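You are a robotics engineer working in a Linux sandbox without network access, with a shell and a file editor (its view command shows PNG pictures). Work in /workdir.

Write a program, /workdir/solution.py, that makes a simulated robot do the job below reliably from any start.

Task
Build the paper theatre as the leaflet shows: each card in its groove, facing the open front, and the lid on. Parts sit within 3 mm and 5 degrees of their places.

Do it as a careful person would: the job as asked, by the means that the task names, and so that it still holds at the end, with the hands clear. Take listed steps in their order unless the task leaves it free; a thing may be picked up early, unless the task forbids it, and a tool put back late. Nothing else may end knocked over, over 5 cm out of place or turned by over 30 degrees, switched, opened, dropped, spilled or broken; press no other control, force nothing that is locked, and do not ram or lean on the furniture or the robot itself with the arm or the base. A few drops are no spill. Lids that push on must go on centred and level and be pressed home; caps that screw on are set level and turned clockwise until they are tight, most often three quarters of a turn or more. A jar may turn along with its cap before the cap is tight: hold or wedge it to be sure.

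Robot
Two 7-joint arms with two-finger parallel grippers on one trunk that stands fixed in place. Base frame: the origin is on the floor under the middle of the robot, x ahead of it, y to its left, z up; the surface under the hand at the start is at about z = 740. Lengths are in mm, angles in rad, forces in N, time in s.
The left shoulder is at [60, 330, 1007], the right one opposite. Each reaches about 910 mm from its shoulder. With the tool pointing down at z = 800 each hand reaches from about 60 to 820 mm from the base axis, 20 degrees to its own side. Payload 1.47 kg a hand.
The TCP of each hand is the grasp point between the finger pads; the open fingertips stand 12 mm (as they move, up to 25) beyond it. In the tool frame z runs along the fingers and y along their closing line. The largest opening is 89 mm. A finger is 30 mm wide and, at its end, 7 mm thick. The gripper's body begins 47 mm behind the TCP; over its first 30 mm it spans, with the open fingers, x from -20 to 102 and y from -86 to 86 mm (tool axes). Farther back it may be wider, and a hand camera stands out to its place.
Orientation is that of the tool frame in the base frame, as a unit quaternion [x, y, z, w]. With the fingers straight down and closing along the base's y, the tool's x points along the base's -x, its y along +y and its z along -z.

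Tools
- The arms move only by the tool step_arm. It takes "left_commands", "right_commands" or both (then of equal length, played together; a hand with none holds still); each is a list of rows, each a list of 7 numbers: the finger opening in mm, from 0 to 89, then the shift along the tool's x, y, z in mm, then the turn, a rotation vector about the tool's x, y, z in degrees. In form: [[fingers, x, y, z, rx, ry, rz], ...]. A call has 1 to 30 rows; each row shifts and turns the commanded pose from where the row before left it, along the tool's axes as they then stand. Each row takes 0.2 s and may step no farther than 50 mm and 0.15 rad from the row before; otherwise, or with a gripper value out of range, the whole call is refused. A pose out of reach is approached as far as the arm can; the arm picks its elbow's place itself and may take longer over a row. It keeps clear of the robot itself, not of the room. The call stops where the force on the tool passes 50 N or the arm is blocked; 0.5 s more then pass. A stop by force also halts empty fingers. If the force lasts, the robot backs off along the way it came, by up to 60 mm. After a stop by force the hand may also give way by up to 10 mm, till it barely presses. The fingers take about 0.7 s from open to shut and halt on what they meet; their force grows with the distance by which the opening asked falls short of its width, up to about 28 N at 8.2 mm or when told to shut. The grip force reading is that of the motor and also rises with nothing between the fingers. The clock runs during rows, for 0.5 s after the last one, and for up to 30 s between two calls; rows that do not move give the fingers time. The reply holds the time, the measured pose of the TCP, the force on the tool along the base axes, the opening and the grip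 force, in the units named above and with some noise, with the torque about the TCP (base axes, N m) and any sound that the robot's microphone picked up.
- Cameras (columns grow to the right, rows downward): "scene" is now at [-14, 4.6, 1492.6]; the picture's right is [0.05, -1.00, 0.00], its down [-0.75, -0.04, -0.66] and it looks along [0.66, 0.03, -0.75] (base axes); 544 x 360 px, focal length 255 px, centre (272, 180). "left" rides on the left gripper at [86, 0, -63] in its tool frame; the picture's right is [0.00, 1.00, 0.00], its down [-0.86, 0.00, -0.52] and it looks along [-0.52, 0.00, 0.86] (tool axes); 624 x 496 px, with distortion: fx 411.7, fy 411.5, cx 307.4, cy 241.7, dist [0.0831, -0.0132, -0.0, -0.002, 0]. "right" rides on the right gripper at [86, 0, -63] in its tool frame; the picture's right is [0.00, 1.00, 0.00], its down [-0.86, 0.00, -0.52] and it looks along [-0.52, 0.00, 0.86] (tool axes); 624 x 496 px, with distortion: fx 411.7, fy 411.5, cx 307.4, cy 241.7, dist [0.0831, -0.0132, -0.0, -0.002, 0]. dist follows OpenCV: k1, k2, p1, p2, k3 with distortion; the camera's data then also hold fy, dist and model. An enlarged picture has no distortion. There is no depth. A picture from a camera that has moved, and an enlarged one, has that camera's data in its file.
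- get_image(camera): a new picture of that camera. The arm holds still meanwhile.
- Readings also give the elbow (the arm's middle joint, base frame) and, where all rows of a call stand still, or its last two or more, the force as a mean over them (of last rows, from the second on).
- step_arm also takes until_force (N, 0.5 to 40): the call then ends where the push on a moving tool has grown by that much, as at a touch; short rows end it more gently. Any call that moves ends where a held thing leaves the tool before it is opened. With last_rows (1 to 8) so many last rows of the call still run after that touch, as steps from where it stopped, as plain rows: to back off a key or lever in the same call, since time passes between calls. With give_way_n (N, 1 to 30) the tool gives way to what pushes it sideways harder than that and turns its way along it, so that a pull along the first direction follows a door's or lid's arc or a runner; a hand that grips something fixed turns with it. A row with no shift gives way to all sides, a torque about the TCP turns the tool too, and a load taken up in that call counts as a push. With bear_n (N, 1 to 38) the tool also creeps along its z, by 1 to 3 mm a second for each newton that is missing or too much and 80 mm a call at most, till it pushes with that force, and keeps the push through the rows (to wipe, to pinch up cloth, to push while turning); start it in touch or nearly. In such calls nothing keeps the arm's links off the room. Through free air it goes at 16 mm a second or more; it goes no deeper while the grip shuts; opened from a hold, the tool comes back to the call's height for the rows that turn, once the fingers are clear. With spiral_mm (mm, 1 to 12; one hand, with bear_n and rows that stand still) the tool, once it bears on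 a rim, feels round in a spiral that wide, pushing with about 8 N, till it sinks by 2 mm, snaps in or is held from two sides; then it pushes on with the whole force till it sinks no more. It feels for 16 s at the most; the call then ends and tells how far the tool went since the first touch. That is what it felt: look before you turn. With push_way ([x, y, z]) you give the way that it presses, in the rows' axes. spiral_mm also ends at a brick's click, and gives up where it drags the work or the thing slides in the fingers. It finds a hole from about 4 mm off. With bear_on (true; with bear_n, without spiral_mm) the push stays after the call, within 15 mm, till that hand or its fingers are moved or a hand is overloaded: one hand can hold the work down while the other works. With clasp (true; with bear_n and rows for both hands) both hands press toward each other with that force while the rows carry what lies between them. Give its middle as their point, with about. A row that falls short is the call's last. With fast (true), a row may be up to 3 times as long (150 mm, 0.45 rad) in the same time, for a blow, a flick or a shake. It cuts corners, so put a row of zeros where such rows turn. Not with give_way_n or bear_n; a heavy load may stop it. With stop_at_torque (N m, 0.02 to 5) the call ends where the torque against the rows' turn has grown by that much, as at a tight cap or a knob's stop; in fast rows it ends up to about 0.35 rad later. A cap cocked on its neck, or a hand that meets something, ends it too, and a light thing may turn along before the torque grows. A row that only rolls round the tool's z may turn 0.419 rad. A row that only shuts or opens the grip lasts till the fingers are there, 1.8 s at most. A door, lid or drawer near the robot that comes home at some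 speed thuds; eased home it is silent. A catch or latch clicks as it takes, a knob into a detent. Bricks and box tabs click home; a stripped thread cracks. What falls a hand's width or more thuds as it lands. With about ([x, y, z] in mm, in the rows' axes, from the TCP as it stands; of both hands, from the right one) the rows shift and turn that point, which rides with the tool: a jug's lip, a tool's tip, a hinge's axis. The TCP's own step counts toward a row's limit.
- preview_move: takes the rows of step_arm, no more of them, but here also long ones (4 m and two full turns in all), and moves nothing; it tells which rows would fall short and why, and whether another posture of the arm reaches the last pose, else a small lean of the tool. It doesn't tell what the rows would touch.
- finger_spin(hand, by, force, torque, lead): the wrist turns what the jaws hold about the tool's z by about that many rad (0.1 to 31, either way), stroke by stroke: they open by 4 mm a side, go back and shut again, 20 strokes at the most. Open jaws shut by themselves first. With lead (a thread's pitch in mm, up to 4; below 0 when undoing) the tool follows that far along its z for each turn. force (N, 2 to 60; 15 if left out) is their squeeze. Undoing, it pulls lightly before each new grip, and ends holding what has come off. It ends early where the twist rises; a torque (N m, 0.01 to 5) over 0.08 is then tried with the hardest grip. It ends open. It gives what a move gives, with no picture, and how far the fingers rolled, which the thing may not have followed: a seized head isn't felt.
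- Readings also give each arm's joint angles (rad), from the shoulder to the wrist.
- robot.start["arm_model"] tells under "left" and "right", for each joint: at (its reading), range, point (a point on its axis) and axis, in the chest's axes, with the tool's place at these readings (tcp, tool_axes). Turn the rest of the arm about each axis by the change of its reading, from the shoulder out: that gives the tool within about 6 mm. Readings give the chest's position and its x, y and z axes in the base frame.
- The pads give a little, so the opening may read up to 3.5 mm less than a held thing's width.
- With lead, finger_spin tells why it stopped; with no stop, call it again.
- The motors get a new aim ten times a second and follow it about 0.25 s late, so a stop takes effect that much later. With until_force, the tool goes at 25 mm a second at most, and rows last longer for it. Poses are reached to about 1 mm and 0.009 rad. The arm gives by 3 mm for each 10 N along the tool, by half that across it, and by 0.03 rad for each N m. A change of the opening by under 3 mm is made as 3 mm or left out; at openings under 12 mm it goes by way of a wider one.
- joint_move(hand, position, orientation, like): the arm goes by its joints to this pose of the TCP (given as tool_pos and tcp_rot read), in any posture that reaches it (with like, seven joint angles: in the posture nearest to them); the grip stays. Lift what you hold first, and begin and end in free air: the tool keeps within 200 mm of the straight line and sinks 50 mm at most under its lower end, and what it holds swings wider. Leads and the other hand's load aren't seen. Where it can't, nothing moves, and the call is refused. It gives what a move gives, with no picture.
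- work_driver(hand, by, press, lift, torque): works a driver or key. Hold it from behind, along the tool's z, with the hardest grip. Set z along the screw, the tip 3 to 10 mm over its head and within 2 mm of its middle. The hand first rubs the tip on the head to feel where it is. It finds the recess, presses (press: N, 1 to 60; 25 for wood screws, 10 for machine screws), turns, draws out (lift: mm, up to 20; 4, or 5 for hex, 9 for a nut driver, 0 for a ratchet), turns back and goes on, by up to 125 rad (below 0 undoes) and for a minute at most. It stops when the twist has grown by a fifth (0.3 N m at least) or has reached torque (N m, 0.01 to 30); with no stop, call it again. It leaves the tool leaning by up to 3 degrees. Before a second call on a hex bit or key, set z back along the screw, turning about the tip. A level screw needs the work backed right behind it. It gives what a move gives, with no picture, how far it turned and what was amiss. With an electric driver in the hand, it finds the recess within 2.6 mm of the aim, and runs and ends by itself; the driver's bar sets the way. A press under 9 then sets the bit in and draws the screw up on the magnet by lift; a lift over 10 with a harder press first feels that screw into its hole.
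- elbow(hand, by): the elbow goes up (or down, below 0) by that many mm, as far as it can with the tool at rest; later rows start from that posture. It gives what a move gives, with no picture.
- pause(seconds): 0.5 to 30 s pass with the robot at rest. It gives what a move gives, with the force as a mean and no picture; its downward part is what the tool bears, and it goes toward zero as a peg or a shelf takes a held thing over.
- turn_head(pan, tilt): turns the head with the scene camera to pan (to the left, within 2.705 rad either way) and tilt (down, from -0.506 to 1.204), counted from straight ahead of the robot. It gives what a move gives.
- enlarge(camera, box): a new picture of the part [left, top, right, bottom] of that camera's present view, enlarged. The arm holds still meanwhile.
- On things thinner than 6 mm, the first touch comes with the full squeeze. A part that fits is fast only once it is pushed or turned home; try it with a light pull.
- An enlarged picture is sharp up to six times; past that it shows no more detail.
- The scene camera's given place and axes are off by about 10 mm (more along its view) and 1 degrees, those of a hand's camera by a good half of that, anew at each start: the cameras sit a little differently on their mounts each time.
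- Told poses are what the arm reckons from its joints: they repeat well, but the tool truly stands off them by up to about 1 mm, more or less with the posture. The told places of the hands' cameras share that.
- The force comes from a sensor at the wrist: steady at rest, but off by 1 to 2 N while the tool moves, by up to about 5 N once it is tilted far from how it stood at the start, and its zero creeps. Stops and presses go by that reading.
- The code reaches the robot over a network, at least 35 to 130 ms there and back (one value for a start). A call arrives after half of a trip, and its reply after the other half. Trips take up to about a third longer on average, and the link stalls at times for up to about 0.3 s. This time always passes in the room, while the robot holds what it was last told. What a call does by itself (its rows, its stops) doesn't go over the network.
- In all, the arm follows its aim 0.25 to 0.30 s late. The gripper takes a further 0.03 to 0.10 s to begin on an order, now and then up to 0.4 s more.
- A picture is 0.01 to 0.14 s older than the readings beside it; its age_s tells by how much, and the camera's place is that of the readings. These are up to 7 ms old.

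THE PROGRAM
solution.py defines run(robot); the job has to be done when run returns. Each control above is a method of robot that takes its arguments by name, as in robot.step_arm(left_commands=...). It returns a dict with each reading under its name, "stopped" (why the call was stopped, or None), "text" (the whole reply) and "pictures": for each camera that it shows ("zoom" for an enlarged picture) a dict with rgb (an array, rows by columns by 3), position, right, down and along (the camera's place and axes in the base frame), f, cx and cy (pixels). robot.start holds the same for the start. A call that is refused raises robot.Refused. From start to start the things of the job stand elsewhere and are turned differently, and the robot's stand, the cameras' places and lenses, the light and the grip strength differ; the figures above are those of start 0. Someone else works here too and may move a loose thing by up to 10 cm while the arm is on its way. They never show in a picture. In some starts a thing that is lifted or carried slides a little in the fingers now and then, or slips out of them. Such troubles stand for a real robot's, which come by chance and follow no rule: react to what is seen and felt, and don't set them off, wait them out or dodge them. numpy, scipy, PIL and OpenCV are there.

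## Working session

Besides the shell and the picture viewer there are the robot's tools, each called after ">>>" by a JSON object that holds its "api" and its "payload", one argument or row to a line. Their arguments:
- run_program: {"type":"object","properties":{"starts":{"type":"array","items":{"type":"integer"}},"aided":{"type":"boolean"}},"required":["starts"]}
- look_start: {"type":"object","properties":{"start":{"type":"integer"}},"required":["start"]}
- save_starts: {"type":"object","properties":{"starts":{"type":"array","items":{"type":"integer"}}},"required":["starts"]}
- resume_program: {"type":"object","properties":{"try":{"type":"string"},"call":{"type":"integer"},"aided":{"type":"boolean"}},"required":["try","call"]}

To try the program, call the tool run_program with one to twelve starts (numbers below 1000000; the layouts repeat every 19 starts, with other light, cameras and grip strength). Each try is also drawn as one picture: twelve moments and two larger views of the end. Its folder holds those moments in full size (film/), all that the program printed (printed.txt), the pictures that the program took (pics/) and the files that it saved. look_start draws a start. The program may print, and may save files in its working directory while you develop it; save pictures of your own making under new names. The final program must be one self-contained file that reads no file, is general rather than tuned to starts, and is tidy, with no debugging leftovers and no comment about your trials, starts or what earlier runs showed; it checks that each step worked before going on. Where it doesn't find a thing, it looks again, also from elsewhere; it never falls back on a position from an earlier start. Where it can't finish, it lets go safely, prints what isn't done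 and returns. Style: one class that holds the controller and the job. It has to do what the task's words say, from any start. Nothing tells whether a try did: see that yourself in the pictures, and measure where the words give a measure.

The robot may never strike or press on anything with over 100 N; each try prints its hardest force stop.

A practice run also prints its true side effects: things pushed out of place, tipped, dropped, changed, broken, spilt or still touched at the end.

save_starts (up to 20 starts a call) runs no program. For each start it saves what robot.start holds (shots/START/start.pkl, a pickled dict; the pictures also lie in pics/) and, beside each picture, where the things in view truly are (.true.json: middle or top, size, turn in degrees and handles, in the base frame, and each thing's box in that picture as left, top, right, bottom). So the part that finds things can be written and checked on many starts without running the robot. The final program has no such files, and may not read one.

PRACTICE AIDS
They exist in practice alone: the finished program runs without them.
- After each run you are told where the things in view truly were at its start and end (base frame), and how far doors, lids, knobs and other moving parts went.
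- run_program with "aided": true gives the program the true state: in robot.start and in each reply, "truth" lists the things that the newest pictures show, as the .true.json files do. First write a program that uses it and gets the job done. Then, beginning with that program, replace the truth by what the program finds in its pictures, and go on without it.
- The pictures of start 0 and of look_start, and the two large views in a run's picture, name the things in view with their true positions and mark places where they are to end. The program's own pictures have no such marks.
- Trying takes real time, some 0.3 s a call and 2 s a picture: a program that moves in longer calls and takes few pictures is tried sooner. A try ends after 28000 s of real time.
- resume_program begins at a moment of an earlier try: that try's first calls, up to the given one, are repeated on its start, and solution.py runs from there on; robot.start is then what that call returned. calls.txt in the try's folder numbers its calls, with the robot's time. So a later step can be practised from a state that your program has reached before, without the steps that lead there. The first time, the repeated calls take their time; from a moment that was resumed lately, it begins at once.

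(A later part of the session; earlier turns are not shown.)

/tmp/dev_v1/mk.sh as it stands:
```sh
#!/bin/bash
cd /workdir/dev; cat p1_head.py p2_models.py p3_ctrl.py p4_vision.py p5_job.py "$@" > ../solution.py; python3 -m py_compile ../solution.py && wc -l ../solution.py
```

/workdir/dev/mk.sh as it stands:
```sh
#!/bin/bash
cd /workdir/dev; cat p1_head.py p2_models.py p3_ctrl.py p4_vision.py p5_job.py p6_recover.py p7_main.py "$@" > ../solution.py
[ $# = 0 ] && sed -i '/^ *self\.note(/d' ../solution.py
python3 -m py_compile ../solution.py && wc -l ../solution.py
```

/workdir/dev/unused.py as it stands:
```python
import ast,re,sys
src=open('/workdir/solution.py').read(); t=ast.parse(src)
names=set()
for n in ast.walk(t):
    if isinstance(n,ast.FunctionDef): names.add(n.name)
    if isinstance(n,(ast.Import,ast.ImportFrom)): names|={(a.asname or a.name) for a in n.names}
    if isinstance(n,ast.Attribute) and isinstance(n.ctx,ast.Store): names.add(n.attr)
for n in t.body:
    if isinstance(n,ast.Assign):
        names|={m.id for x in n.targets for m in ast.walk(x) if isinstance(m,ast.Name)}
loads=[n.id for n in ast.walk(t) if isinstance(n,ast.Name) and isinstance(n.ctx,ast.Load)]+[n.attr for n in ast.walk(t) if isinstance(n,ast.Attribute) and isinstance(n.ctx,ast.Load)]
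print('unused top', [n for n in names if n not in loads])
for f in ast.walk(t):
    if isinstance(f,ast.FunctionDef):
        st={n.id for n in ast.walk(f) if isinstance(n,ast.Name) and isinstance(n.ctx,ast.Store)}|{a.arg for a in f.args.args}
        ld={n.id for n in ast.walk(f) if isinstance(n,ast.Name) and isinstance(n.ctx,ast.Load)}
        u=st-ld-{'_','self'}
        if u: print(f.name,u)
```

>>> {"api": "run_program", "payload": {
  "starts": [335,336,337,338,339,340,341,342]
}}

```text
start 335: the program ran to its end; ended at 498 s after 237 calls; force stops 0; side effects: none; picture: runs/067_start335/film.png
truly, at the start (base frame, mm): theatre case middle [606.0, 140.0, 791.0], turned -87.0 degrees; sky card middle [708.0, -189.0, 791.0], turned -89.0 degrees; mountain card middle [571.0, 417.0, 791.0], turned -93.0 degrees; pine card middle [658.0, 553.0, 791.0], turned -93.0 degrees; cottage card middle [613.0, -195.0, 791.0], turned -89.0 degrees; orchard card middle [503.0, 561.0, 791.0], turned -93.0 degrees; fence card middle [655.0, -55.0, 791.0], turned -89.0 degrees; arch card middle [729.0, 410.0, 791.0], turned -93.0 degrees; theatre lid middle [509.0, -51.0, 763.0], turned -104.0 degrees; paper theatre parts board middle [593.0, -121.0, 749.0], turned -89.0 degrees
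truly, at the end (base frame, mm): theatre case middle [440.0, 120.0, 791.0], turned -90.0 degrees; sky card middle [482.0, 121.0, 797.0], turned -90.0 degrees; mountain card middle [466.0, 121.0, 797.0], turned -90.0 degrees; pine card middle [452.0, 120.0, 797.0], turned -90.0 degrees; cottage card middle [437.0, 121.0, 797.0], turned -90.0 degrees; orchard card middle [422.0, 120.0, 797.0], turned -90.0 degrees; fence card middle [407.0, 121.0, 797.0], turned -90.0 degrees; arch card middle [391.0, 121.0, 797.0], turned -90.0 degrees; theatre lid middle [440.0, 121.0, 852.0], turned -90.0 degrees; paper theatre parts board middle [616.0, 485.0, 749.0], turned -93.0 degrees
Trying again, as the lid slipped out of the fingers.
Trying again, as the lid slipped out of the fingers.
The theatre is built.

start 336: the program ran to its end; ended at 528 s after 240 calls; force stops 0; side effects: none; picture: runs/067_start336/film.png
truly, at the start (base frame, mm): theatre case middle [707.0, 52.0, 791.0], turned 20.0 degrees; sky card middle [753.0, -347.0, 791.0], turned -97.0 degrees; mountain card middle [618.0, 260.0, 791.0], turned -91.0 degrees; pine card middle [700.0, 399.0, 791.0], turned -91.0 degrees; cottage card middle [658.0, -340.0, 791.0], turned -97.0 degrees; orchard card middle [545.0, 401.0, 791.0], turned -91.0 degrees; fence card middle [720.0, -207.0, 791.0], turned -97.0 degrees; arch card middle [776.0, 257.0, 791.0], turned -91.0 degrees; theatre lid middle [577.0, -199.0, 763.0], turned -97.0 degrees; paper theatre parts board middle [649.0, -264.0, 749.0], turned -97.0 degrees; paper theatre parts board middle [660.0, 329.0, 749.0], turned -91.0 degrees
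truly, at the end (base frame, mm): theatre case middle [449.0, 31.0, 791.0], turned -90.0 degrees; sky card middle [492.0, 31.0, 797.0], turned -90.0 degrees; mountain card middle [476.0, 31.0, 797.0], turned -90.0 degrees; pine card middle [461.0, 31.0, 797.0], turned -90.0 degrees; cottage card middle [447.0, 31.0, 797.0], turned -90.0 degrees; orchard card middle [432.0, 31.0, 797.0], turned -90.0 degrees; fence card middle [417.0, 31.0, 797.0], turned -90.0 degrees; arch card middle [401.0, 31.0, 797.0], turned -90.0 degrees; theatre lid middle [450.0, 30.0, 852.0], turned -90.0 degrees; paper theatre parts board middle [661.0, 329.0, 749.0], turned -91.0 degrees; paper theatre parts board middle [649.0, -264.0, 749.0], turned -97.0 degrees
Trying again, as the lid slipped out of the fingers.
Trying again, as the lid slipped out of the fingers.
The theatre is built.

start 337: the program ran to its end; ended at 511 s after 240 calls; force stops 0; side effects: none; picture: runs/067_start337/film.png
truly, at the start (base frame, mm): theatre case middle [706.0, 27.0, 791.0], turned -24.0 degrees; sky card middle [789.0, -358.0, 791.0], turned -84.0 degrees; mountain card middle [673.0, 213.0, 791.0], turned -91.0 degrees; pine card middle [755.0, 352.0, 791.0], turned -91.0 degrees; cottage card middle [695.0, -372.0, 791.0], turned -84.0 degrees; orchard card middle [600.0, 354.0, 791.0], turned -91.0 degrees; fence card middle [726.0, -228.0, 791.0], turned -84.0 degrees; arch card middle [831.0, 212.0, 791.0], turned -91.0 degrees; theatre lid middle [594.0, -263.0, 763.0], turned -176.0 degrees; paper theatre parts board middle [669.0, -300.0, 749.0], turned -84.0 degrees; paper theatre parts board middle [715.0, 283.0, 749.0], turned -91.0 degrees
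truly, at the end (base frame, mm): theatre case middle [450.0, 30.0, 791.0], turned -90.0 degrees; sky card middle [492.0, 30.0, 797.0], turned -90.0 degrees; mountain card middle [477.0, 30.0, 797.0], turned -90.0 degrees; pine card middle [462.0, 30.0, 797.0], turned -90.0 degrees; cottage card middle [447.0, 29.0, 797.0], turned -90.0 degrees; orchard card middle [432.0, 29.0, 797.0], turned -90.0 degrees; fence card middle [417.0, 30.0, 797.0], turned -90.0 degrees; arch card middle [402.0, 30.0, 797.0], turned -90.0 degrees; theatre lid middle [451.0, 30.0, 852.0], turned -90.0 degrees; paper theatre parts board middle [668.0, -299.0, 749.0], turned -84.0 degrees; paper theatre parts board middle [709.0, 283.0, 749.0], turned -91.0 degrees
Trying again, as the lid slipped out of the fingers.
Trying again, as the lid slipped out of the fingers.
The theatre is built.

start 338: the program ran to its end; ended at 507 s after 239 calls; force stops 0; side effects: none; picture: runs/067_start338/film.png
truly, at the start (base frame, mm): theatre case middle [666.0, 2.0, 791.0], turned 69.0 degrees; sky card middle [735.0, -326.0, 791.0], turned -78.0 degrees; mountain card middle [614.0, 227.0, 791.0], turned -85.0 degrees; pine card middle [681.0, 373.0, 791.0], turned -85.0 degrees; cottage card middle [643.0, -352.0, 791.0], turned -78.0 degrees; orchard card middle [527.0, 360.0, 791.0], turned -85.0 degrees; fence card middle [657.0, -205.0, 791.0], turned -78.0 degrees; arch card middle [771.0, 240.0, 791.0], turned -85.0 degrees; theatre lid middle [519.0, -246.0, 763.0], turned -78.0 degrees; paper theatre parts board middle [609.0, -282.0, 749.0], turned -78.0 degrees
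truly, at the end (base frame, mm): theatre case middle [449.0, 29.0, 791.0], turned -90.0 degrees; cottage card middle [446.0, 29.0, 797.0], turned -90.0 degrees; orchard card middle [431.0, 30.0, 797.0], turned -90.0 degrees; fence card middle [416.0, 29.0, 797.0], turned -91.0 degrees; arch card middle [401.0, 30.0, 797.0], turned -90.0 degrees; theatre lid middle [449.0, 29.0, 852.0], turned -90.0 degrees; paper theatre parts board middle [649.0, 300.0, 749.0], turned -85.0 degrees; paper theatre parts board middle [608.0, -283.0, 749.0], turned -78.0 degrees
Trying again, as the lid slipped out of the fingers.
Trying again, as the lid slipped out of the fingers.
The theatre is built.

start 339: the program ran to its end; ended at 810 s after 368 calls; force stops 0; side effects: none; picture: runs/067_start339/film.png
truly, at the start (base frame, mm): theatre case middle [649.0, 115.0, 791.0], turned 148.0 degrees; sky card middle [719.0, -261.0, 791.0], turned -92.0 degrees; mountain card middle [566.0, 311.0, 791.0], turned -91.0 degrees; pine card middle [648.0, 450.0, 791.0], turned -91.0 degrees; cottage card middle [624.0, -263.0, 791.0], turned -92.0 degrees; orchard card middle [493.0, 452.0, 791.0], turned -91.0 degrees; fence card middle [673.0, -124.0, 791.0], turned -92.0 degrees; arch card middle [724.0, 309.0, 791.0], turned -91.0 degrees; theatre lid middle [529.0, -130.0, 763.0], turned -92.0 degrees
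truly, at the end (base frame, mm): theatre case middle [450.0, 64.0, 791.0], turned -91.0 degrees; sky card middle [492.0, 63.0, 797.0], turned -91.0 degrees; mountain card middle [477.0, 63.0, 797.0], turned -91.0 degrees; pine card middle [462.0, 64.0, 797.0], turned -91.0 degrees; cottage card middle [447.0, 65.0, 797.0], turned -91.0 degrees; orchard card middle [433.0, 65.0, 797.0], turned -91.0 degrees; fence card middle [417.0, 65.0, 797.0], turned -91.0 degrees; arch card middle [402.0, 64.0, 797.0], turned -91.0 degrees; theatre lid middle [451.0, 64.0, 852.0], turned -91.0 degrees; paper theatre parts board middle [608.0, 380.0, 749.0], turned -90.0 degrees; paper theatre parts board middle [603.0, -187.0, 749.0], turned -92.0 degrees
Trying again, as the sky slipped out of the fingers.
Trying again, as the cottage slipped out of the fingers.
Trying again, as the orchard slipped out of the fingers.
Trying again, as the lid slipped out of the fingers.
Trying again, as the lid slipped out of the fingers.
The theatre is built.

start 340: the program ran to its end; ended at 510 s after 239 calls; force stops 0; side effects: none; picture: runs/067_start340/film.png
truly, at the start (base frame, mm): theatre case middle [626.0, 99.0, 791.0], turned 125.0 degrees; sky card middle [708.0, -260.0, 791.0], turned -92.0 degrees; mountain card middle [564.0, 303.0, 791.0], turned -88.0 degrees; pine card middle [640.0, 445.0, 791.0], turned -88.0 degrees; cottage card middle [613.0, -262.0, 791.0], turned -92.0 degrees; orchard card middle [485.0, 441.0, 791.0], turned -88.0 degrees; fence card middle [662.0, -124.0, 791.0], turned -92.0 degrees; arch card middle [722.0, 307.0, 791.0], turned -88.0 degrees; theatre lid middle [518.0, -130.0, 763.0], turned -92.0 degrees
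truly, at the end (base frame, mm): theatre case middle [439.0, 51.0, 791.0], turned -90.0 degrees; sky card middle [481.0, 51.0, 797.0], turned -90.0 degrees; mountain card middle [466.0, 51.0, 797.0], turned -90.0 degrees; pine card middle [451.0, 51.0, 797.0], turned -90.0 degrees; cottage card middle [436.0, 50.0, 797.0], turned -90.0 degrees; orchard card middle [421.0, 51.0, 797.0], turned -90.0 degrees; fence card middle [406.0, 51.0, 797.0], turned -89.0 degrees; arch card middle [391.0, 50.0, 797.0], turned -90.0 degrees; theatre lid middle [440.0, 52.0, 852.0], turned -90.0 degrees; paper theatre parts board middle [603.0, 374.0, 749.0], turned -88.0 degrees; paper theatre parts board middle [596.0, -187.0, 749.0], turned -92.0 degrees
Trying again, as the lid slipped out of the fingers.
Trying again, as the lid slipped out of the fingers.
The theatre is built.

start 341: the program ran to its end; ended at 507 s after 238 calls; force stops 0; side effects: none; picture: runs/067_start341/film.png
truly, at the start (base frame, mm): theatre case middle [621.0, 55.0, 791.0], turned 66.0 degrees; sky card middle [686.0, -332.0, 791.0], turned -104.0 degrees; mountain card middle [577.0, 270.0, 791.0], turned -90.0 degrees; pine card middle [657.0, 410.0, 791.0], turned -90.0 degrees; cottage card middle [593.0, -314.0, 791.0], turned -104.0 degrees; orchard card middle [502.0, 410.0, 791.0], turned -90.0 degrees; fence card middle [671.0, -189.0, 791.0], turned -104.0 degrees; arch card middle [735.0, 270.0, 791.0], turned -90.0 degrees; theatre lid middle [529.0, -164.0, 763.0], turned -104.0 degrees
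truly, at the end (base frame, mm): theatre case middle [450.0, 31.0, 791.0], turned -89.0 degrees; sky card middle [492.0, 32.0, 797.0], turned -89.0 degrees; mountain card middle [477.0, 32.0, 797.0], turned -89.0 degrees; pine card middle [462.0, 32.0, 797.0], turned -89.0 degrees; cottage card middle [447.0, 31.0, 797.0], turned -89.0 degrees; orchard card middle [433.0, 31.0, 797.0], turned -89.0 degrees; fence card middle [417.0, 30.0, 797.0], turned -89.0 degrees; arch card middle [402.0, 31.0, 797.0], turned -89.0 degrees; theatre lid middle [451.0, 32.0, 852.0], turned -89.0 degrees; paper theatre parts board middle [618.0, 340.0, 749.0], turned -90.0 degrees; paper theatre parts board middle [592.0, -236.0, 749.0], turned -104.0 degrees
Trying again, as the lid slipped out of the fingers.
Trying again, as the lid slipped out of the fingers.
The theatre is built.

start 342: the program ran to its end; ended at 525 s after 245 calls; force stops 0; side effects: none; picture: runs/067_start342/film.png
truly, at the start (base frame, mm): theatre case middle [691.0, 50.0, 791.0], turned -29.0 degrees; sky card middle [714.0, -336.0, 791.0], turned -97.0 degrees; mountain card middle [607.0, 251.0, 791.0], turned -97.0 degrees; pine card middle [704.0, 380.0, 791.0], turned -97.0 degrees; cottage card middle [619.0, -330.0, 791.0], turned -97.0 degrees; orchard card middle [550.0, 399.0, 791.0], turned -97.0 degrees; fence card middle [680.0, -196.0, 791.0], turned -97.0 degrees; arch card middle [764.0, 231.0, 791.0], turned -97.0 degrees; theatre lid middle [536.0, -189.0, 763.0], turned -97.0 degrees
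truly, at the end (base frame, mm): theatre case middle [449.0, 30.0, 791.0], turned -90.0 degrees; cottage card middle [446.0, 30.0, 797.0], turned -89.0 degrees; orchard card middle [431.0, 30.0, 797.0], turned -90.0 degrees; fence card middle [417.0, 29.0, 797.0], turned -89.0 degrees; arch card middle [402.0, 29.0, 797.0], turned -90.0 degrees; theatre lid middle [450.0, 29.0, 852.0], turned -90.0 degrees; paper theatre parts board middle [657.0, 315.0, 749.0], turned -97.0 degrees; paper theatre parts board middle [609.0, -253.0, 749.0], turned -97.0 degrees
Trying again, as the lid slipped out of the fingers.
Trying again, as the lid slipped out of the fingers.
The theatre is built.
```

```bash
cd /workdir/dev; ./mk.sh; awk 'length>120' ../solution.py; python3 unused.py; grep -n "note(\|truth\|open(\|pickle" ../solution.py; cp ../solution.py final_068.py; md5sum ../solution.py
```

```text
1661 ../solution.py
unused top ['run', '__init__']
544:    def way_is_open(self, hand, *poses):
1360:            if self.way_is_open(hand, *self.way_to(hand, pose @ frame((0, 0, -30))), pose):
a2bd664b78862a23fdae55a5c2c4d25b  ../solution.py
```

>>> {"api": "run_program", "payload": {
  "starts": [600,601,602,603,604,605,606,607,608,609,610,611]
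}}

```text
start 600: the program ran to its end; ended at 406 s after 198 calls; force stops 0; side effects: none; picture: runs/068_start600/film.png
truly, at the start (base frame, mm): theatre case middle [579.0, 79.0, 791.0], turned -93.0 degrees; sky card middle [722.0, -256.0, 791.0], turned -90.0 degrees; mountain card middle [561.0, 280.0, 791.0], turned -85.0 degrees; pine card middle [628.0, 426.0, 791.0], turned -85.0 degrees; cottage card middle [627.0, -260.0, 791.0], turned -90.0 degrees; orchard card middle [474.0, 413.0, 791.0], turned -85.0 degrees; fence card middle [672.0, -121.0, 791.0], turned -90.0 degrees; arch card middle [718.0, 294.0, 791.0], turned -85.0 degrees; theatre lid middle [529.0, -130.0, 763.0], turned -90.0 degrees; paper theatre parts board middle [608.0, -185.0, 749.0], turned -90.0 degrees; paper theatre parts board middle [596.0, 353.0, 749.0], turned -85.0 degrees
truly, at the end (base frame, mm): theatre case middle [450.0, 50.0, 791.0], turned -90.0 degrees; sky card middle [491.0, 50.0, 797.0], turned -90.0 degrees; mountain card middle [476.0, 50.0, 797.0], turned -90.0 degrees; pine card middle [461.0, 50.0, 797.0], turned -90.0 degrees; cottage card middle [446.0, 50.0, 797.0], turned -90.0 degrees; orchard card middle [432.0, 51.0, 797.0], turned -90.0 degrees; fence card middle [416.0, 51.0, 797.0], turned -90.0 degrees; arch card middle [401.0, 50.0, 797.0], turned -90.0 degrees; theatre lid middle [450.0, 50.0, 852.0], turned -90.0 degrees; paper theatre parts board middle [596.0, 353.0, 749.0], turned -85.0 degrees; paper theatre parts board middle [608.0, -185.0, 749.0], turned -90.0 degrees
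The theatre is built.

start 601: the program ran to its end; ended at 415 s after 198 calls; force stops 0; side effects: none; picture: runs/068_start601/film.png
truly, at the start (base frame, mm): theatre case middle [606.0, 140.0, 791.0], turned -87.0 degrees; sky card middle [708.0, -189.0, 791.0], turned -89.0 degrees; mountain card middle [571.0, 417.0, 791.0], turned -93.0 degrees; pine card middle [658.0, 553.0, 791.0], turned -93.0 degrees; cottage card middle [613.0, -195.0, 791.0], turned -89.0 degrees; orchard card middle [503.0, 561.0, 791.0], turned -93.0 degrees; fence card middle [655.0, -55.0, 791.0], turned -89.0 degrees; arch card middle [729.0, 410.0, 791.0], turned -93.0 degrees; theatre lid middle [509.0, -51.0, 763.0], turned -104.0 degrees; paper theatre parts board middle [593.0, -121.0, 749.0], turned -89.0 degrees; paper theatre parts board middle [616.0, 485.0, 749.0], turned -93.0 degrees
truly, at the end (base frame, mm): theatre case middle [419.0, 111.0, 791.0], turned -90.0 degrees; sky card middle [461.0, 112.0, 797.0], turned -90.0 degrees; mountain card middle [446.0, 112.0, 797.0], turned -90.0 degrees; pine card middle [431.0, 112.0, 797.0], turned -90.0 degrees; cottage card middle [416.0, 111.0, 797.0], turned -90.0 degrees; orchard card middle [401.0, 111.0, 797.0], turned -90.0 degrees; fence card middle [386.0, 112.0, 797.0], turned -90.0 degrees; arch card middle [372.0, 112.0, 797.0], turned -90.0 degrees; theatre lid middle [420.0, 112.0, 852.0], turned -90.0 degrees; paper theatre parts board middle [615.0, 485.0, 749.0], turned -93.0 degrees
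The theatre is built.

start 602: the program ran to its end; ended at 426 s after 200 calls; force stops 0; side effects: none; picture: runs/068_start602/film.png
truly, at the start (base frame, mm): theatre case middle [707.0, 52.0, 791.0], turned 20.0 degrees; sky card middle [753.0, -347.0, 791.0], turned -97.0 degrees; mountain card middle [618.0, 260.0, 791.0], turned -91.0 degrees; pine card middle [700.0, 399.0, 791.0], turned -91.0 degrees; cottage card middle [658.0, -340.0, 791.0], turned -97.0 degrees; orchard card middle [545.0, 401.0, 791.0], turned -91.0 degrees; fence card middle [720.0, -207.0, 791.0], turned -97.0 degrees; arch card middle [776.0, 257.0, 791.0], turned -91.0 degrees; theatre lid middle [577.0, -199.0, 763.0], turned -97.0 degrees; paper theatre parts board middle [649.0, -264.0, 749.0], turned -97.0 degrees; paper theatre parts board middle [660.0, 329.0, 749.0], turned -91.0 degrees
truly, at the end (base frame, mm): theatre case middle [450.0, 30.0, 791.0], turned -90.0 degrees; sky card middle [492.0, 29.0, 797.0], turned -90.0 degrees; mountain card middle [477.0, 31.0, 797.0], turned -91.0 degrees; pine card middle [462.0, 30.0, 797.0], turned -90.0 degrees; cottage card middle [447.0, 30.0, 797.0], turned -90.0 degrees; orchard card middle [432.0, 31.0, 797.0], turned -91.0 degrees; fence card middle [417.0, 31.0, 797.0], turned -91.0 degrees; arch card middle [402.0, 31.0, 797.0], turned -91.0 degrees; theatre lid middle [450.0, 31.0, 852.0], turned -90.0 degrees; paper theatre parts board middle [660.0, 329.0, 749.0], turned -91.0 degrees; paper theatre parts board middle [649.0, -264.0, 749.0], turned -97.0 degrees
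The theatre is built.

start 603: the program ran to its end; ended at 471 s after 226 calls; force stops 0; side effects: none; picture: runs/068_start603/film.png
truly, at the start (base frame, mm): theatre case middle [706.0, 27.0, 791.0], turned -24.0 degrees; sky card middle [789.0, -358.0, 791.0], turned -84.0 degrees; mountain card middle [673.0, 213.0, 791.0], turned -91.0 degrees; pine card middle [755.0, 352.0, 791.0], turned -91.0 degrees; cottage card middle [695.0, -372.0, 791.0], turned -84.0 degrees; orchard card middle [600.0, 354.0, 791.0], turned -91.0 degrees; fence card middle [726.0, -228.0, 791.0], turned -84.0 degrees; arch card middle [831.0, 212.0, 791.0], turned -91.0 degrees; theatre lid middle [594.0, -263.0, 763.0], turned -176.0 degrees; paper theatre parts board middle [669.0, -300.0, 749.0], turned -84.0 degrees
truly, at the end (base frame, mm): theatre case middle [450.0, 30.0, 791.0], turned -90.0 degrees; cottage card middle [447.0, 30.0, 797.0], turned -90.0 degrees; orchard card middle [432.0, 30.0, 797.0], turned -90.0 degrees; fence card middle [417.0, 30.0, 797.0], turned -90.0 degrees; arch card middle [402.0, 29.0, 797.0], turned -90.0 degrees; theatre lid middle [450.0, 29.0, 852.0], turned -90.0 degrees; paper theatre parts board middle [668.0, -299.0, 749.0], turned -84.0 degrees; paper theatre parts board middle [711.0, 284.0, 749.0], turned -90.0 degrees
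The theatre is built.

start 604: the program ran to its end; ended at 431 s after 199 calls; force stops 0; side effects: none; picture: runs/068_start604/film.png
truly, at the start (base frame, mm): theatre case middle [666.0, 2.0, 791.0], turned 69.0 degrees; sky card middle [735.0, -326.0, 791.0], turned -78.0 degrees; mountain card middle [614.0, 227.0, 791.0], turned -85.0 degrees; pine card middle [681.0, 373.0, 791.0], turned -85.0 degrees; cottage card middle [643.0, -352.0, 791.0], turned -78.0 degrees; orchard card middle [527.0, 360.0, 791.0], turned -85.0 degrees; fence card middle [657.0, -205.0, 791.0], turned -78.0 degrees; arch card middle [771.0, 240.0, 791.0], turned -85.0 degrees; theatre lid middle [519.0, -246.0, 763.0], turned -78.0 degrees; paper theatre parts board middle [609.0, -282.0, 749.0], turned -78.0 degrees
truly, at the end (base frame, mm): theatre case middle [449.0, 30.0, 791.0], turned -90.0 degrees; sky card middle [491.0, 31.0, 797.0], turned -90.0 degrees; mountain card middle [475.0, 31.0, 797.0], turned -90.0 degrees; pine card middle [461.0, 31.0, 797.0], turned -90.0 degrees; cottage card middle [446.0, 31.0, 797.0], turned -90.0 degrees; orchard card middle [431.0, 30.0, 797.0], turned -90.0 degrees; fence card middle [416.0, 31.0, 797.0], turned -90.0 degrees; arch card middle [400.0, 30.0, 797.0], turned -90.0 degrees; theatre lid middle [449.0, 31.0, 852.0], turned -90.0 degrees; paper theatre parts board middle [649.0, 300.0, 749.0], turned -85.0 degrees; paper theatre parts board middle [609.0, -282.0, 749.0], turned -78.0 degrees
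The theatre is built.

start 605: the program ran to its end; ended at 416 s after 200 calls; force stops 0; side effects: none; picture: runs/068_start605/film.png
truly, at the start (base frame, mm): theatre case middle [649.0, 115.0, 791.0], turned 148.0 degrees; sky card middle [719.0, -261.0, 791.0], turned -92.0 degrees; mountain card middle [566.0, 311.0, 791.0], turned -91.0 degrees; pine card middle [648.0, 450.0, 791.0], turned -91.0 degrees; cottage card middle [624.0, -263.0, 791.0], turned -92.0 degrees; orchard card middle [493.0, 452.0, 791.0], turned -91.0 degrees; fence card middle [673.0, -124.0, 791.0], turned -92.0 degrees; arch card middle [724.0, 309.0, 791.0], turned -91.0 degrees; theatre lid middle [529.0, -130.0, 763.0], turned -92.0 degrees; paper theatre parts board middle [607.0, -187.0, 749.0], turned -92.0 degrees; paper theatre parts board middle [608.0, 380.0, 749.0], turned -91.0 degrees
truly, at the end (base frame, mm): theatre case middle [451.0, 55.0, 791.0], turned -91.0 degrees; sky card middle [493.0, 55.0, 797.0], turned -92.0 degrees; mountain card middle [478.0, 54.0, 797.0], turned -91.0 degrees; pine card middle [463.0, 54.0, 797.0], turned -91.0 degrees; cottage card middle [447.0, 55.0, 797.0], turned -92.0 degrees; orchard card middle [433.0, 56.0, 797.0], turned -92.0 degrees; fence card middle [418.0, 56.0, 797.0], turned -91.0 degrees; arch card middle [402.0, 56.0, 797.0], turned -91.0 degrees; theatre lid middle [451.0, 55.0, 852.0], turned -91.0 degrees; paper theatre parts board middle [608.0, 380.0, 749.0], turned -91.0 degrees; paper theatre parts board middle [607.0, -187.0, 749.0], turned -92.0 degrees
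The theatre is built.

start 606: the program ran to its end; ended at 1181 s after 514 calls; force stops 0; side effects: none; picture: runs/068_start606/film.png
truly, at the start (base frame, mm): theatre case middle [626.0, 99.0, 791.0], turned 125.0 degrees; sky card middle [708.0, -260.0, 791.0], turned -92.0 degrees; mountain card middle [564.0, 303.0, 791.0], turned -88.0 degrees; pine card middle [640.0, 445.0, 791.0], turned -88.0 degrees; cottage card middle [613.0, -262.0, 791.0], turned -92.0 degrees; orchard card middle [485.0, 441.0, 791.0], turned -88.0 degrees; fence card middle [662.0, -124.0, 791.0], turned -92.0 degrees; arch card middle [722.0, 307.0, 791.0], turned -88.0 degrees; theatre lid middle [518.0, -130.0, 763.0], turned -92.0 degrees; paper theatre parts board middle [597.0, -187.0, 749.0], turned -92.0 degrees
truly, at the end (base frame, mm): theatre case middle [440.0, 51.0, 791.0], turned -90.0 degrees; sky card middle [482.0, 51.0, 797.0], turned -90.0 degrees; mountain card middle [468.0, 51.0, 797.0], turned -90.0 degrees; pine card middle [453.0, 51.0, 797.0], turned -90.0 degrees; cottage card middle [437.0, 51.0, 797.0], turned -90.0 degrees; orchard card middle [423.0, 51.0, 797.0], turned -90.0 degrees; fence card middle [407.0, 51.0, 797.0], turned -90.0 degrees; arch card middle [392.0, 51.0, 797.0], turned -90.0 degrees; theatre lid middle [441.0, 51.0, 852.0], turned -90.0 degrees; paper theatre parts board middle [603.0, 374.0, 749.0], turned -88.0 degrees; paper theatre parts board middle [595.0, -187.0, 749.0], turned -92.0 degrees
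Trying again, as the pine slipped out of the fingers.
Trying again, as the pine card slipped out of the fingers.
Trying again, as the right arm fell short of its aim.
Trying again, as the right arm fell short of its aim.
The theatre is built.

start 607: the program ran to its end; ended at 418 s after 199 calls; force stops 0; side effects: none; picture: runs/068_start607/film.png
truly, at the start (base frame, mm): theatre case middle [621.0, 55.0, 791.0], turned 66.0 degrees; sky card middle [686.0, -332.0, 791.0], turned -104.0 degrees; mountain card middle [577.0, 270.0, 791.0], turned -90.0 degrees; pine card middle [657.0, 410.0, 791.0], turned -90.0 degrees; cottage card middle [593.0, -314.0, 791.0], turned -104.0 degrees; orchard card middle [502.0, 410.0, 791.0], turned -90.0 degrees; fence card middle [671.0, -189.0, 791.0], turned -104.0 degrees; arch card middle [735.0, 270.0, 791.0], turned -90.0 degrees; theatre lid middle [529.0, -164.0, 763.0], turned -104.0 degrees; paper theatre parts board middle [618.0, 340.0, 749.0], turned -90.0 degrees
truly, at the end (base frame, mm): theatre case middle [450.0, 29.0, 791.0], turned -90.0 degrees; sky card middle [491.0, 29.0, 797.0], turned -90.0 degrees; mountain card middle [477.0, 28.0, 797.0], turned -90.0 degrees; pine card middle [462.0, 29.0, 797.0], turned -90.0 degrees; cottage card middle [447.0, 28.0, 797.0], turned -90.0 degrees; orchard card middle [431.0, 29.0, 797.0], turned -90.0 degrees; fence card middle [417.0, 28.0, 797.0], turned -90.0 degrees; arch card middle [402.0, 29.0, 797.0], turned -90.0 degrees; theatre lid middle [450.0, 28.0, 852.0], turned -90.0 degrees; paper theatre parts board middle [618.0, 340.0, 749.0], turned -90.0 degrees; paper theatre parts board middle [593.0, -237.0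, 749.0], turned -104.0 degrees
The theatre is built.

start 608: the program ran to its end; ended at 471 s after 226 calls; force stops 0; side effects: none; picture: runs/068_start608/film.png
truly, at the start (base frame, mm): theatre case middle [691.0, 50.0, 791.0], turned -29.0 degrees; sky card middle [714.0, -336.0, 791.0], turned -97.0 degrees; mountain card middle [607.0, 251.0, 791.0], turned -97.0 degrees; pine card middle [704.0, 380.0, 791.0], turned -97.0 degrees; cottage card middle [619.0, -330.0, 791.0], turned -97.0 degrees; orchard card middle [550.0, 399.0, 791.0], turned -97.0 degrees; fence card middle [680.0, -196.0, 791.0], turned -97.0 degrees; arch card middle [764.0, 231.0, 791.0], turned -97.0 degrees; theatre lid middle [536.0, -189.0, 763.0], turned -97.0 degrees; paper theatre parts board middle [609.0, -253.0, 749.0], turned -97.0 degrees; paper theatre parts board middle [657.0, 315.0, 749.0], turned -97.0 degrees
truly, at the end (base frame, mm): theatre case middle [450.0, 30.0, 791.0], turned -91.0 degrees; sky card middle [492.0, 30.0, 797.0], turned -91.0 degrees; mountain card middle [477.0, 30.0, 797.0], turned -91.0 degrees; pine card middle [462.0, 30.0, 797.0], turned -91.0 degrees; cottage card middle [447.0, 31.0, 797.0], turned -91.0 degrees; orchard card middle [432.0, 30.0, 797.0], turned -91.0 degrees; fence card middle [417.0, 31.0, 797.0], turned -91.0 degrees; arch card middle [402.0, 31.0, 797.0], turned -91.0 degrees; theatre lid middle [451.0, 30.0, 852.0], turned -91.0 degrees; paper theatre parts board middle [657.0, 315.0, 749.0], turned -97.0 degrees; paper theatre parts board middle [609.0, -253.0, 749.0], turned -97.0 degrees
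The theatre is built.

start 609: the program ran to its end; ended at 406 s after 196 calls; force stops 0; side effects: none; picture: runs/068_start609/film.png
truly, at the start (base frame, mm): theatre case middle [598.0, 101.0, 791.0], turned -139.0 degrees; sky card middle [670.0, -292.0, 791.0], turned -90.0 degrees; mountain card middle [576.0, 284.0, 791.0], turned -84.0 degrees; pine card middle [642.0, 431.0, 791.0], turned -84.0 degrees; cottage card middle [575.0, -296.0, 791.0], turned -90.0 degrees; orchard card middle [488.0, 416.0, 791.0], turned -84.0 degrees; fence card middle [621.0, -157.0, 791.0], turned -90.0 degrees; arch card middle [734.0, 300.0, 791.0], turned -84.0 degrees; theatre lid middle [478.0, -165.0, 763.0], turned -90.0 degrees; paper theatre parts board middle [557.0, -221.0, 749.0], turned -90.0 degrees
truly, at the end (base frame, mm): theatre case middle [449.0, 29.0, 791.0], turned -89.0 degrees; sky card middle [492.0, 30.0, 797.0], turned -89.0 degrees; mountain card middle [476.0, 29.0, 797.0], turned -89.0 degrees; pine card middle [462.0, 29.0, 797.0], turned -89.0 degrees; cottage card middle [446.0, 28.0, 797.0], turned -89.0 degrees; orchard card middle [432.0, 28.0, 797.0], turned -89.0 degrees; fence card middle [417.0, 28.0, 797.0], turned -89.0 degrees; arch card middle [401.0, 28.0, 797.0], turned -89.0 degrees; theatre lid middle [450.0, 28.0, 852.0], turned -89.0 degrees; paper theatre parts board middle [611.0, 358.0, 749.0], turned -84.0 degrees; paper theatre parts board middle [557.0, -221.0, 749.0], turned -90.0 degrees
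The theatre is built.

start 610: the program ran to its end; ended at 409 s after 199 calls; force stops 0; side effects: none; picture: runs/068_start610/film.png
truly, at the start (base frame, mm): theatre case middle [648.0, 136.0, 791.0], turned -84.0 degrees; sky card middle [747.0, -169.0, 791.0], turned -81.0 degrees; mountain card middle [609.0, 393.0, 791.0], turned -83.0 degrees; pine card middle [672.0, 542.0, 791.0], turned -83.0 degrees; cottage card middle [654.0, -188.0, 791.0], turned -81.0 degrees; orchard card middle [518.0, 524.0, 791.0], turned -83.0 degrees; fence card middle [678.0, -43.0, 791.0], turned -81.0 degrees; arch card middle [766.0, 412.0, 791.0], turned -83.0 degrees; theatre lid middle [550.0, -82.0, 763.0], turned -173.0 degrees; paper theatre parts board middle [624.0, -117.0, 749.0], turned -81.0 degrees
truly, at the end (base frame, mm): theatre case middle [401.0, 81.0, 791.0], turned -90.0 degrees; sky card middle [443.0, 82.0, 797.0], turned -90.0 degrees; mountain card middle [427.0, 82.0, 797.0], turned -90.0 degrees; pine card middle [412.0, 81.0, 797.0], turned -90.0 degrees; cottage card middle [397.0, 81.0, 797.0], turned -90.0 degrees; orchard card middle [383.0, 81.0, 797.0], turned -90.0 degrees; fence card middle [368.0, 81.0, 797.0], turned -90.0 degrees; arch card middle [353.0, 81.0, 797.0], turned -90.0 degrees; theatre lid middle [401.0, 82.0, 852.0], turned -90.0 degrees; paper theatre parts board middle [642.0, 468.0, 749.0], turned -83.0 degrees
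The theatre is built.

start 611: the program ran to its end; ended at 493 s after 228 calls; force stops 0; side effects: none; picture: runs/068_start611/film.png
truly, at the start (base frame, mm): theatre case middle [615.0, 78.0, 791.0], turned -67.0 degrees; sky card middle [676.0, -262.0, 791.0], turned -92.0 degrees; mountain card middle [579.0, 294.0, 791.0], turned -88.0 degrees; pine card middle [654.0, 437.0, 791.0], turned -88.0 degrees; cottage card middle [581.0, -263.0, 791.0], turned -92.0 degrees; orchard card middle [499.0, 431.0, 791.0], turned -88.0 degrees; fence card middle [631.0, -125.0, 791.0], turned -92.0 degrees; arch card middle [737.0, 300.0, 791.0], turned -88.0 degrees; theatre lid middle [487.0, -129.0, 763.0], turned -92.0 degrees; paper theatre parts board middle [618.0, 366.0, 749.0], turned -88.0 degrees
truly, at the end (base frame, mm): theatre case middle [448.0, 60.0, 791.0], turned -91.0 degrees; sky card middle [489.0, 60.0, 797.0], turned -91.0 degrees; mountain card middle [475.0, 60.0, 797.0], turned -91.0 degrees; pine card middle [460.0, 60.0, 797.0], turned -90.0 degrees; cottage card middle [445.0, 61.0, 797.0], turned -91.0 degrees; orchard card middle [430.0, 60.0, 797.0], turned -91.0 degrees; fence card middle [415.0, 60.0, 797.0], turned -90.0 degrees; arch card middle [400.0, 61.0, 797.0], turned -91.0 degrees; theatre lid middle [448.0, 60.0, 852.0], turned -91.0 degrees; paper theatre parts board middle [618.0, 366.0, 749.0], turned -88.0 degrees; paper theatre parts board middle [565.0, -188.0, 749.0], turned -92.0 degrees
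The theatre is built.
```

```bash
cd /workdir/runs/068_start606; ls; ls pics | wc -l; head -5 calls.txt; wc -l calls.txt; grep -n -i "stop\|short\|block" calls.txt | head -40; cat printed.txt
```

```text
calls.txt
film
film.png
pics
printed.txt
solution.py
344
1 2.9 s joint_move
2 4.1 s step_arm
3 6.7 s joint_move
4 7.9 s step_arm
5 9.1 s turn_head
514 calls.txt
Trying again, as the pine slipped out of the fingers.
Trying again, as the pine card slipped out of the fingers.
Trying again, as the right arm fell short of its aim.
Trying again, as the right arm fell short of its aim.
The theatre is built.
```

View /workdir/runs/068_start606/film.png

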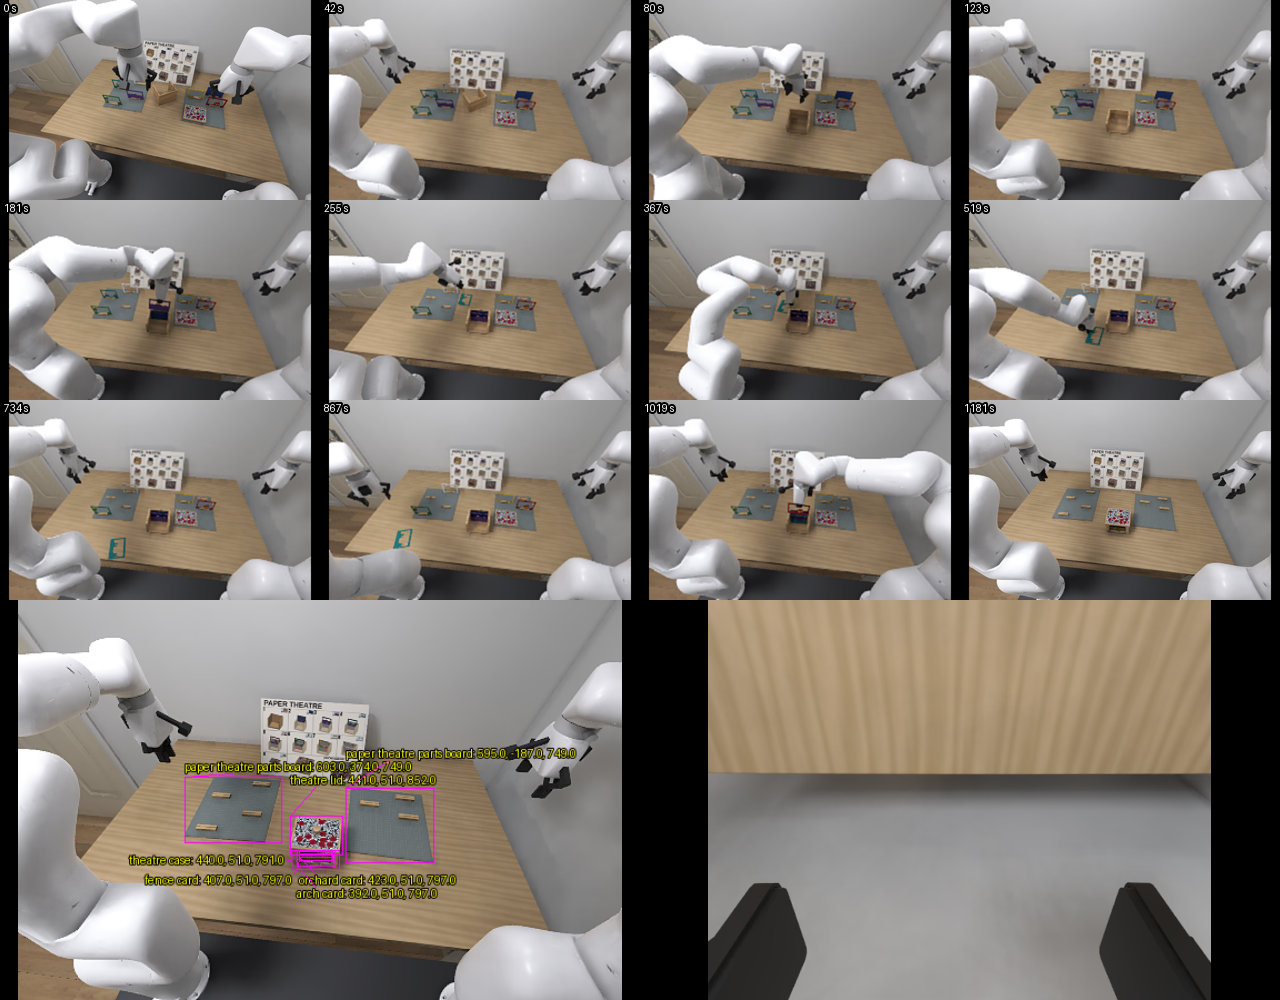

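View /workdir/runs/068_start603/film.png

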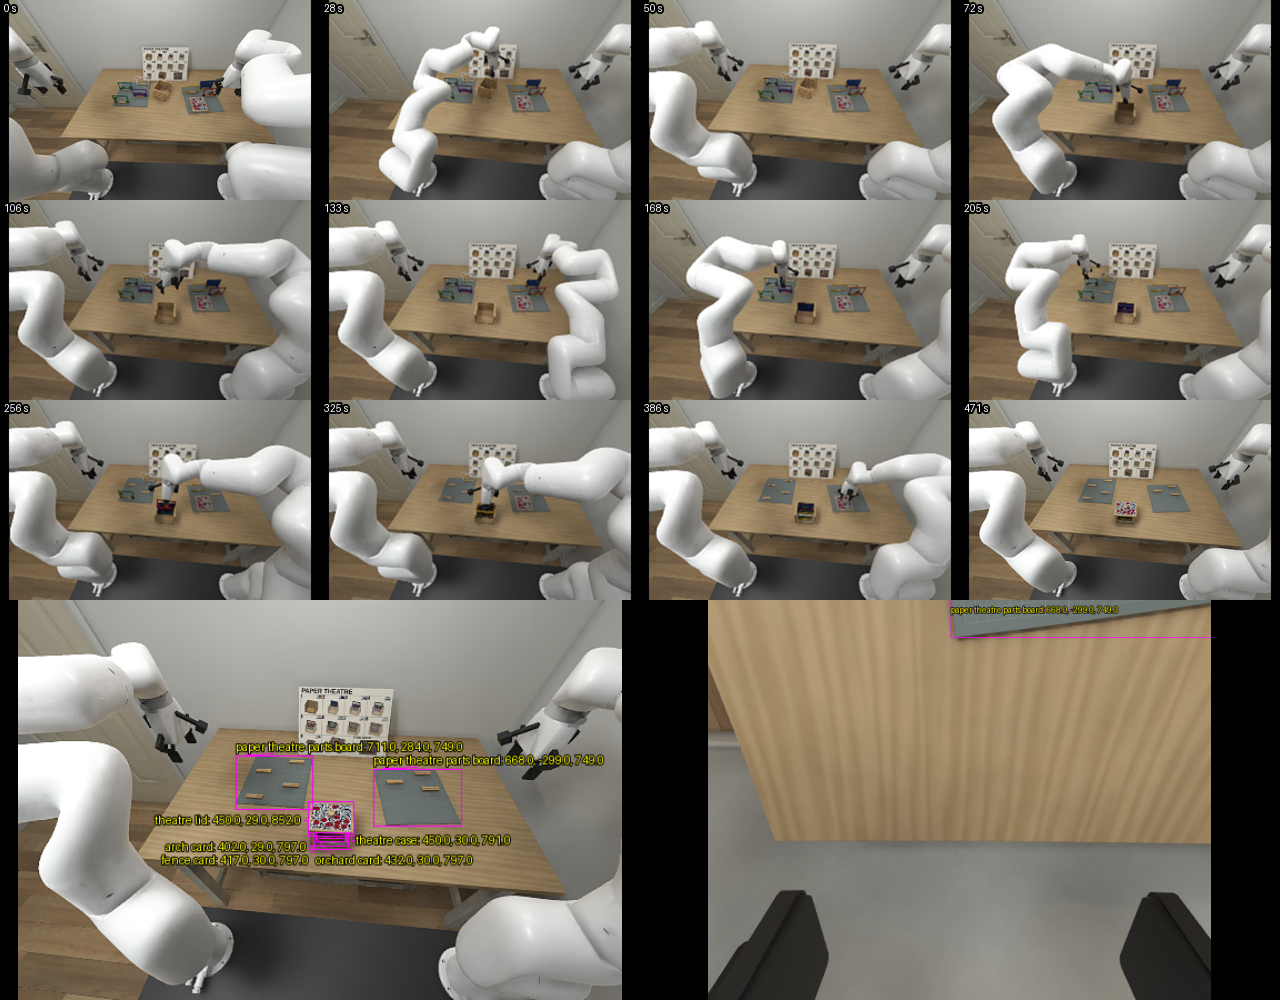

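```bash
cd /workdir/runs/068_start606; sed -n 215,420p calls.txt | awk '{printf "%s:%s:%s  ", $1,$2,$4} END {print ""}' | fold -w 200; ls pics | grep png | tr '\n' ' ' | fold -w 200; cat /workdir/dev/mm.py
```

```text
215:481.4:step_arm  216:483.4:step_arm  217:488.8:step_arm  218:488.8:get_image  219:493.1:step_arm  220:493.1:get_image  221:497.2:step_arm  222:497.3:get_image  223:503.9:step_arm  224:504.0:get_ima
ge  225:505.3:step_arm  226:507.3:step_arm  227:508.4:pause  228:515.0:step_arm  229:519.4:step_arm  230:521.4:step_arm  231:526.9:step_arm  232:527.0:get_image  233:531.3:step_arm  234:531.4:get_imag
e  235:535.6:step_arm  236:535.7:get_image  237:541.5:step_arm  238:541.6:get_image  239:542.9:step_arm  240:544.8:step_arm  241:545.9:pause  242:552.5:step_arm  243:555.9:step_arm  244:557.9:step_arm
  245:564.5:step_arm  246:564.6:get_image  247:568.8:step_arm  248:568.9:get_image  249:573.1:step_arm  250:573.2:get_image  251:581.5:step_arm  252:584.1:step_arm  253:584.2:get_image  254:585.5:step
_arm  255:587.4:step_arm  256:588.5:pause  257:591.3:step_arm  258:593.3:step_arm  259:595.9:step_arm  260:596.0:get_image  261:600.2:step_arm  262:600.3:get_image  263:604.5:step_arm  264:604.6:get_i
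mage  265:618.7:step_arm  266:618.8:get_image  267:620.1:step_arm  268:621.9:step_arm  269:623.0:pause  270:629.6:step_arm  271:634.4:step_arm  272:636.5:step_arm  273:639.7:step_arm  274:639.8:get_im
age  275:644.0:step_arm  276:644.1:get_image  277:648.3:step_arm  278:648.4:get_image  279:656.6:step_arm  280:656.7:get_image  281:658.0:step_arm  282:659.7:step_arm  283:660.8:pause  284:665.0:step_
arm  285:667.0:step_arm  286:670.6:step_arm  287:670.6:get_image  288:674.9:step_arm  289:675.0:get_image  290:679.0:step_arm  291:679.1:get_image  292:686.7:step_arm  293:689.5:joint_move  294:690.7:
step_arm  295:695.5:step_arm  296:700.5:step_arm  297:700.6:enlarge  298:700.9:enlarge  299:702.0:enlarge  300:702.2:enlarge  301:702.5:enlarge  302:706.1:step_arm  303:706.2:get_image  304:710.4:step
_arm  305:710.5:get_image  306:714.7:step_arm  307:714.8:get_image  308:724.3:step_arm  309:729.5:step_arm  310:730.5:step_arm  311:733.5:joint_move  312:734.7:step_arm  313:734.8:enlarge  314:735.1:e
nlarge  315:736.1:enlarge  316:736.4:enlarge  317:736.6:enlarge  318:739.9:step_arm  319:740.0:get_image  320:744.0:step_arm  321:744.1:get_image  322:748.3:step_arm  323:748.4:get_image  324:758.5:st
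ep_arm  325:760.3:joint_move  326:761.5:step_arm  327:767.5:step_arm  328:767.6:get_image  329:768.9:step_arm  330:770.7:step_arm  331:771.8:pause  332:778.4:step_arm  333:782.8:step_arm  334:784.8:st
ep_arm  335:791.5:step_arm  336:793.6:step_arm  337:793.7:get_image  338:797.8:step_arm  339:797.8:get_image  340:802.0:step_arm  341:802.1:get_image  342:810.3:step_arm  343:812.3:step_arm  344:812.4
:get_image  345:813.7:step_arm  346:815.5:step_arm  347:816.6:pause  348:823.2:step_arm  349:828.0:step_arm  350:830.0:step_arm  351:832.4:step_arm  352:832.5:get_image  353:836.5:step_arm  354:836.6:
get_image  355:840.9:step_arm  356:840.9:get_image  357:849.1:step_arm  358:850.9:step_arm  359:851.0:get_image  360:852.2:step_arm  361:854.2:step_arm  362:855.3:pause  363:858.9:step_arm  364:860.9:
step_arm  365:863.3:step_arm  366:863.4:get_image  367:867.4:step_arm  368:867.5:get_image  369:871.7:step_arm  370:871.8:get_image  371:880.1:step_arm  372:881.3:step_arm  373:881.4:get_image  374:88
2.7:step_arm  375:884.4:step_arm  376:885.5:pause  377:892.1:step_arm  378:896.6:step_arm  379:898.6:step_arm  380:901.0:step_arm  381:901.0:get_image  382:905.1:step_arm  383:905.1:get_image  384:909
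.4:step_arm  385:909.5:get_image  386:911.0:preview_move  387:917.0:step_arm  388:917.1:get_image  389:918.4:step_arm  390:922.2:step_arm  391:923.6:step_arm  392:925.2:step_arm  393:931.0:step_arm  3
94:935.0:step_arm  395:941.6:step_arm  396:943.0:step_arm  397:943.1:enlarge  398:948.8:step_arm  399:948.9:enlarge  400:950.6:step_arm  401:950.7:enlarge  402:957.5:step_arm  403:958.9:step_arm  404:
961.5:step_arm  405:963.3:step_arm  406:964.9:step_arm  407:966.5:step_arm  408:973.1:step_arm  409:974.3:step_arm  410:977.1:joint_move  411:978.4:step_arm  412:985.0:step_arm  413:985.1:enlarge  414
:985.1:get_image  415:987.1:step_arm  416:987.2:enlarge  417:987.3:get_image  418:990.3:step_arm  419:992.9:step_arm  420:997.1:step_arm  
000_left.png 000_right.png 000_scene.png 007_scene.png 008_zoom.png 009_zoom.png 010_zoom.png 013_left.png 016_left.png 018_left.png 021_left.png 024_zoom.png 025_scene.png 039_left.png 042_left.png 0
44_left.png 047_left.png 054_right.png 057_right.png 059_right.png 062_right.png 065_zoom.png 066_zoom.png 067_zoom.png 068_zoom.png 071_right.png 078_zoom.png 079_right.png 081_zoom.png 082_right.png
 090_zoom.png 093_left.png 100_zoom.png 101_left.png 103_zoom.png 104_left.png 111_zoom.png 113_left.png 122_zoom.png 123_zoom.png 125_zoom.png 126_zoom.png 127_zoom.png 129_left.png 131_left.png 134_
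left.png 137_left.png 152_zoom.png 153_zoom.png 154_zoom.png 155_zoom.png 156_zoom.png 159_left.png 161_left.png 163_left.png 165_left.png 168_left.png 170_left.png 172_left.png 175_left.png 178_right
.png 188_left.png 195_left.png 198_left.png 200_left.png 202_left.png 212_left.png 214_left.png 217_left.png 219_left.png 227_left.png 229_left.png 231_left.png 233_left.png 241_left.png 243_left.png 
245_left.png 248_left.png 256_left.png 259_left.png 261_left.png 263_left.png 272_left.png 274_left.png 276_left.png 278_left.png 287_left.png 289_left.png 291_left.png 295_left.png 302_left.png 304_l
eft.png 306_left.png 309_left.png 317_left.png 319_left.png 321_left.png 324_left.png 331_left.png 333_left.png 335_left.png 342_zoom.png 343_zoom.png 344_zoom.png 345_zoom.png 346_zoom.png 348_left.p
ng 350_left.png 352_left.png 359_zoom.png 360_zoom.png 361_zoom.png 362_zoom.png 363_zoom.png 365_left.png 367_left.png 369_left.png 374_right.png 384_left.png 386_left.png 388_left.png 391_left.png 4
00_left.png 402_left.png 404_left.png 407_left.png 414_left.png 417_left.png 419_left.png 422_left.png 430_left.png 432_left.png 434_left.png 438_left.png 447_zoom.png 449_zoom.png 451_zoom.png 464_zo
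om.png 465_right.png 467_zoom.png 468_right.png 474_zoom.png 476_right.png 483_zoom.png 484_right.png 486_zoom.png 487_right.png 493_zoom.png 495_left.png 501_zoom.png 502_left.png 504_zoom.png 505_le
ft.png 511_zoom.png 514_right.png 520_zoom.png 521_right.png 523_zoom.png 524_right.png 530_zoom.png 532_left.png 538_zoom.png 539_left.png 541_zoom.png 542_left.png 549_zoom.png 551_right.png 557_zoo
m.png 558_right.png 560_zoom.png 561_right.png 567_right.png import sys
from PIL import Image
d=sys.argv[1]; fs=sys.argv[2:]; n=len(fs); cols=3 if n>4 else 2 if n>1 else 1
W=Image.new('RGB',(520*cols,410*((n+cols-1)//cols)))
for i,f in enumerate(fs):
    im=Image.open(f'{d}/pics/{f}.png').convert('RGB'); im.thumbnail((520,410)); W.paste(im,((i%cols)*520,(i//cols)*410))
W.save('/workdir/dev/mm.png')
```

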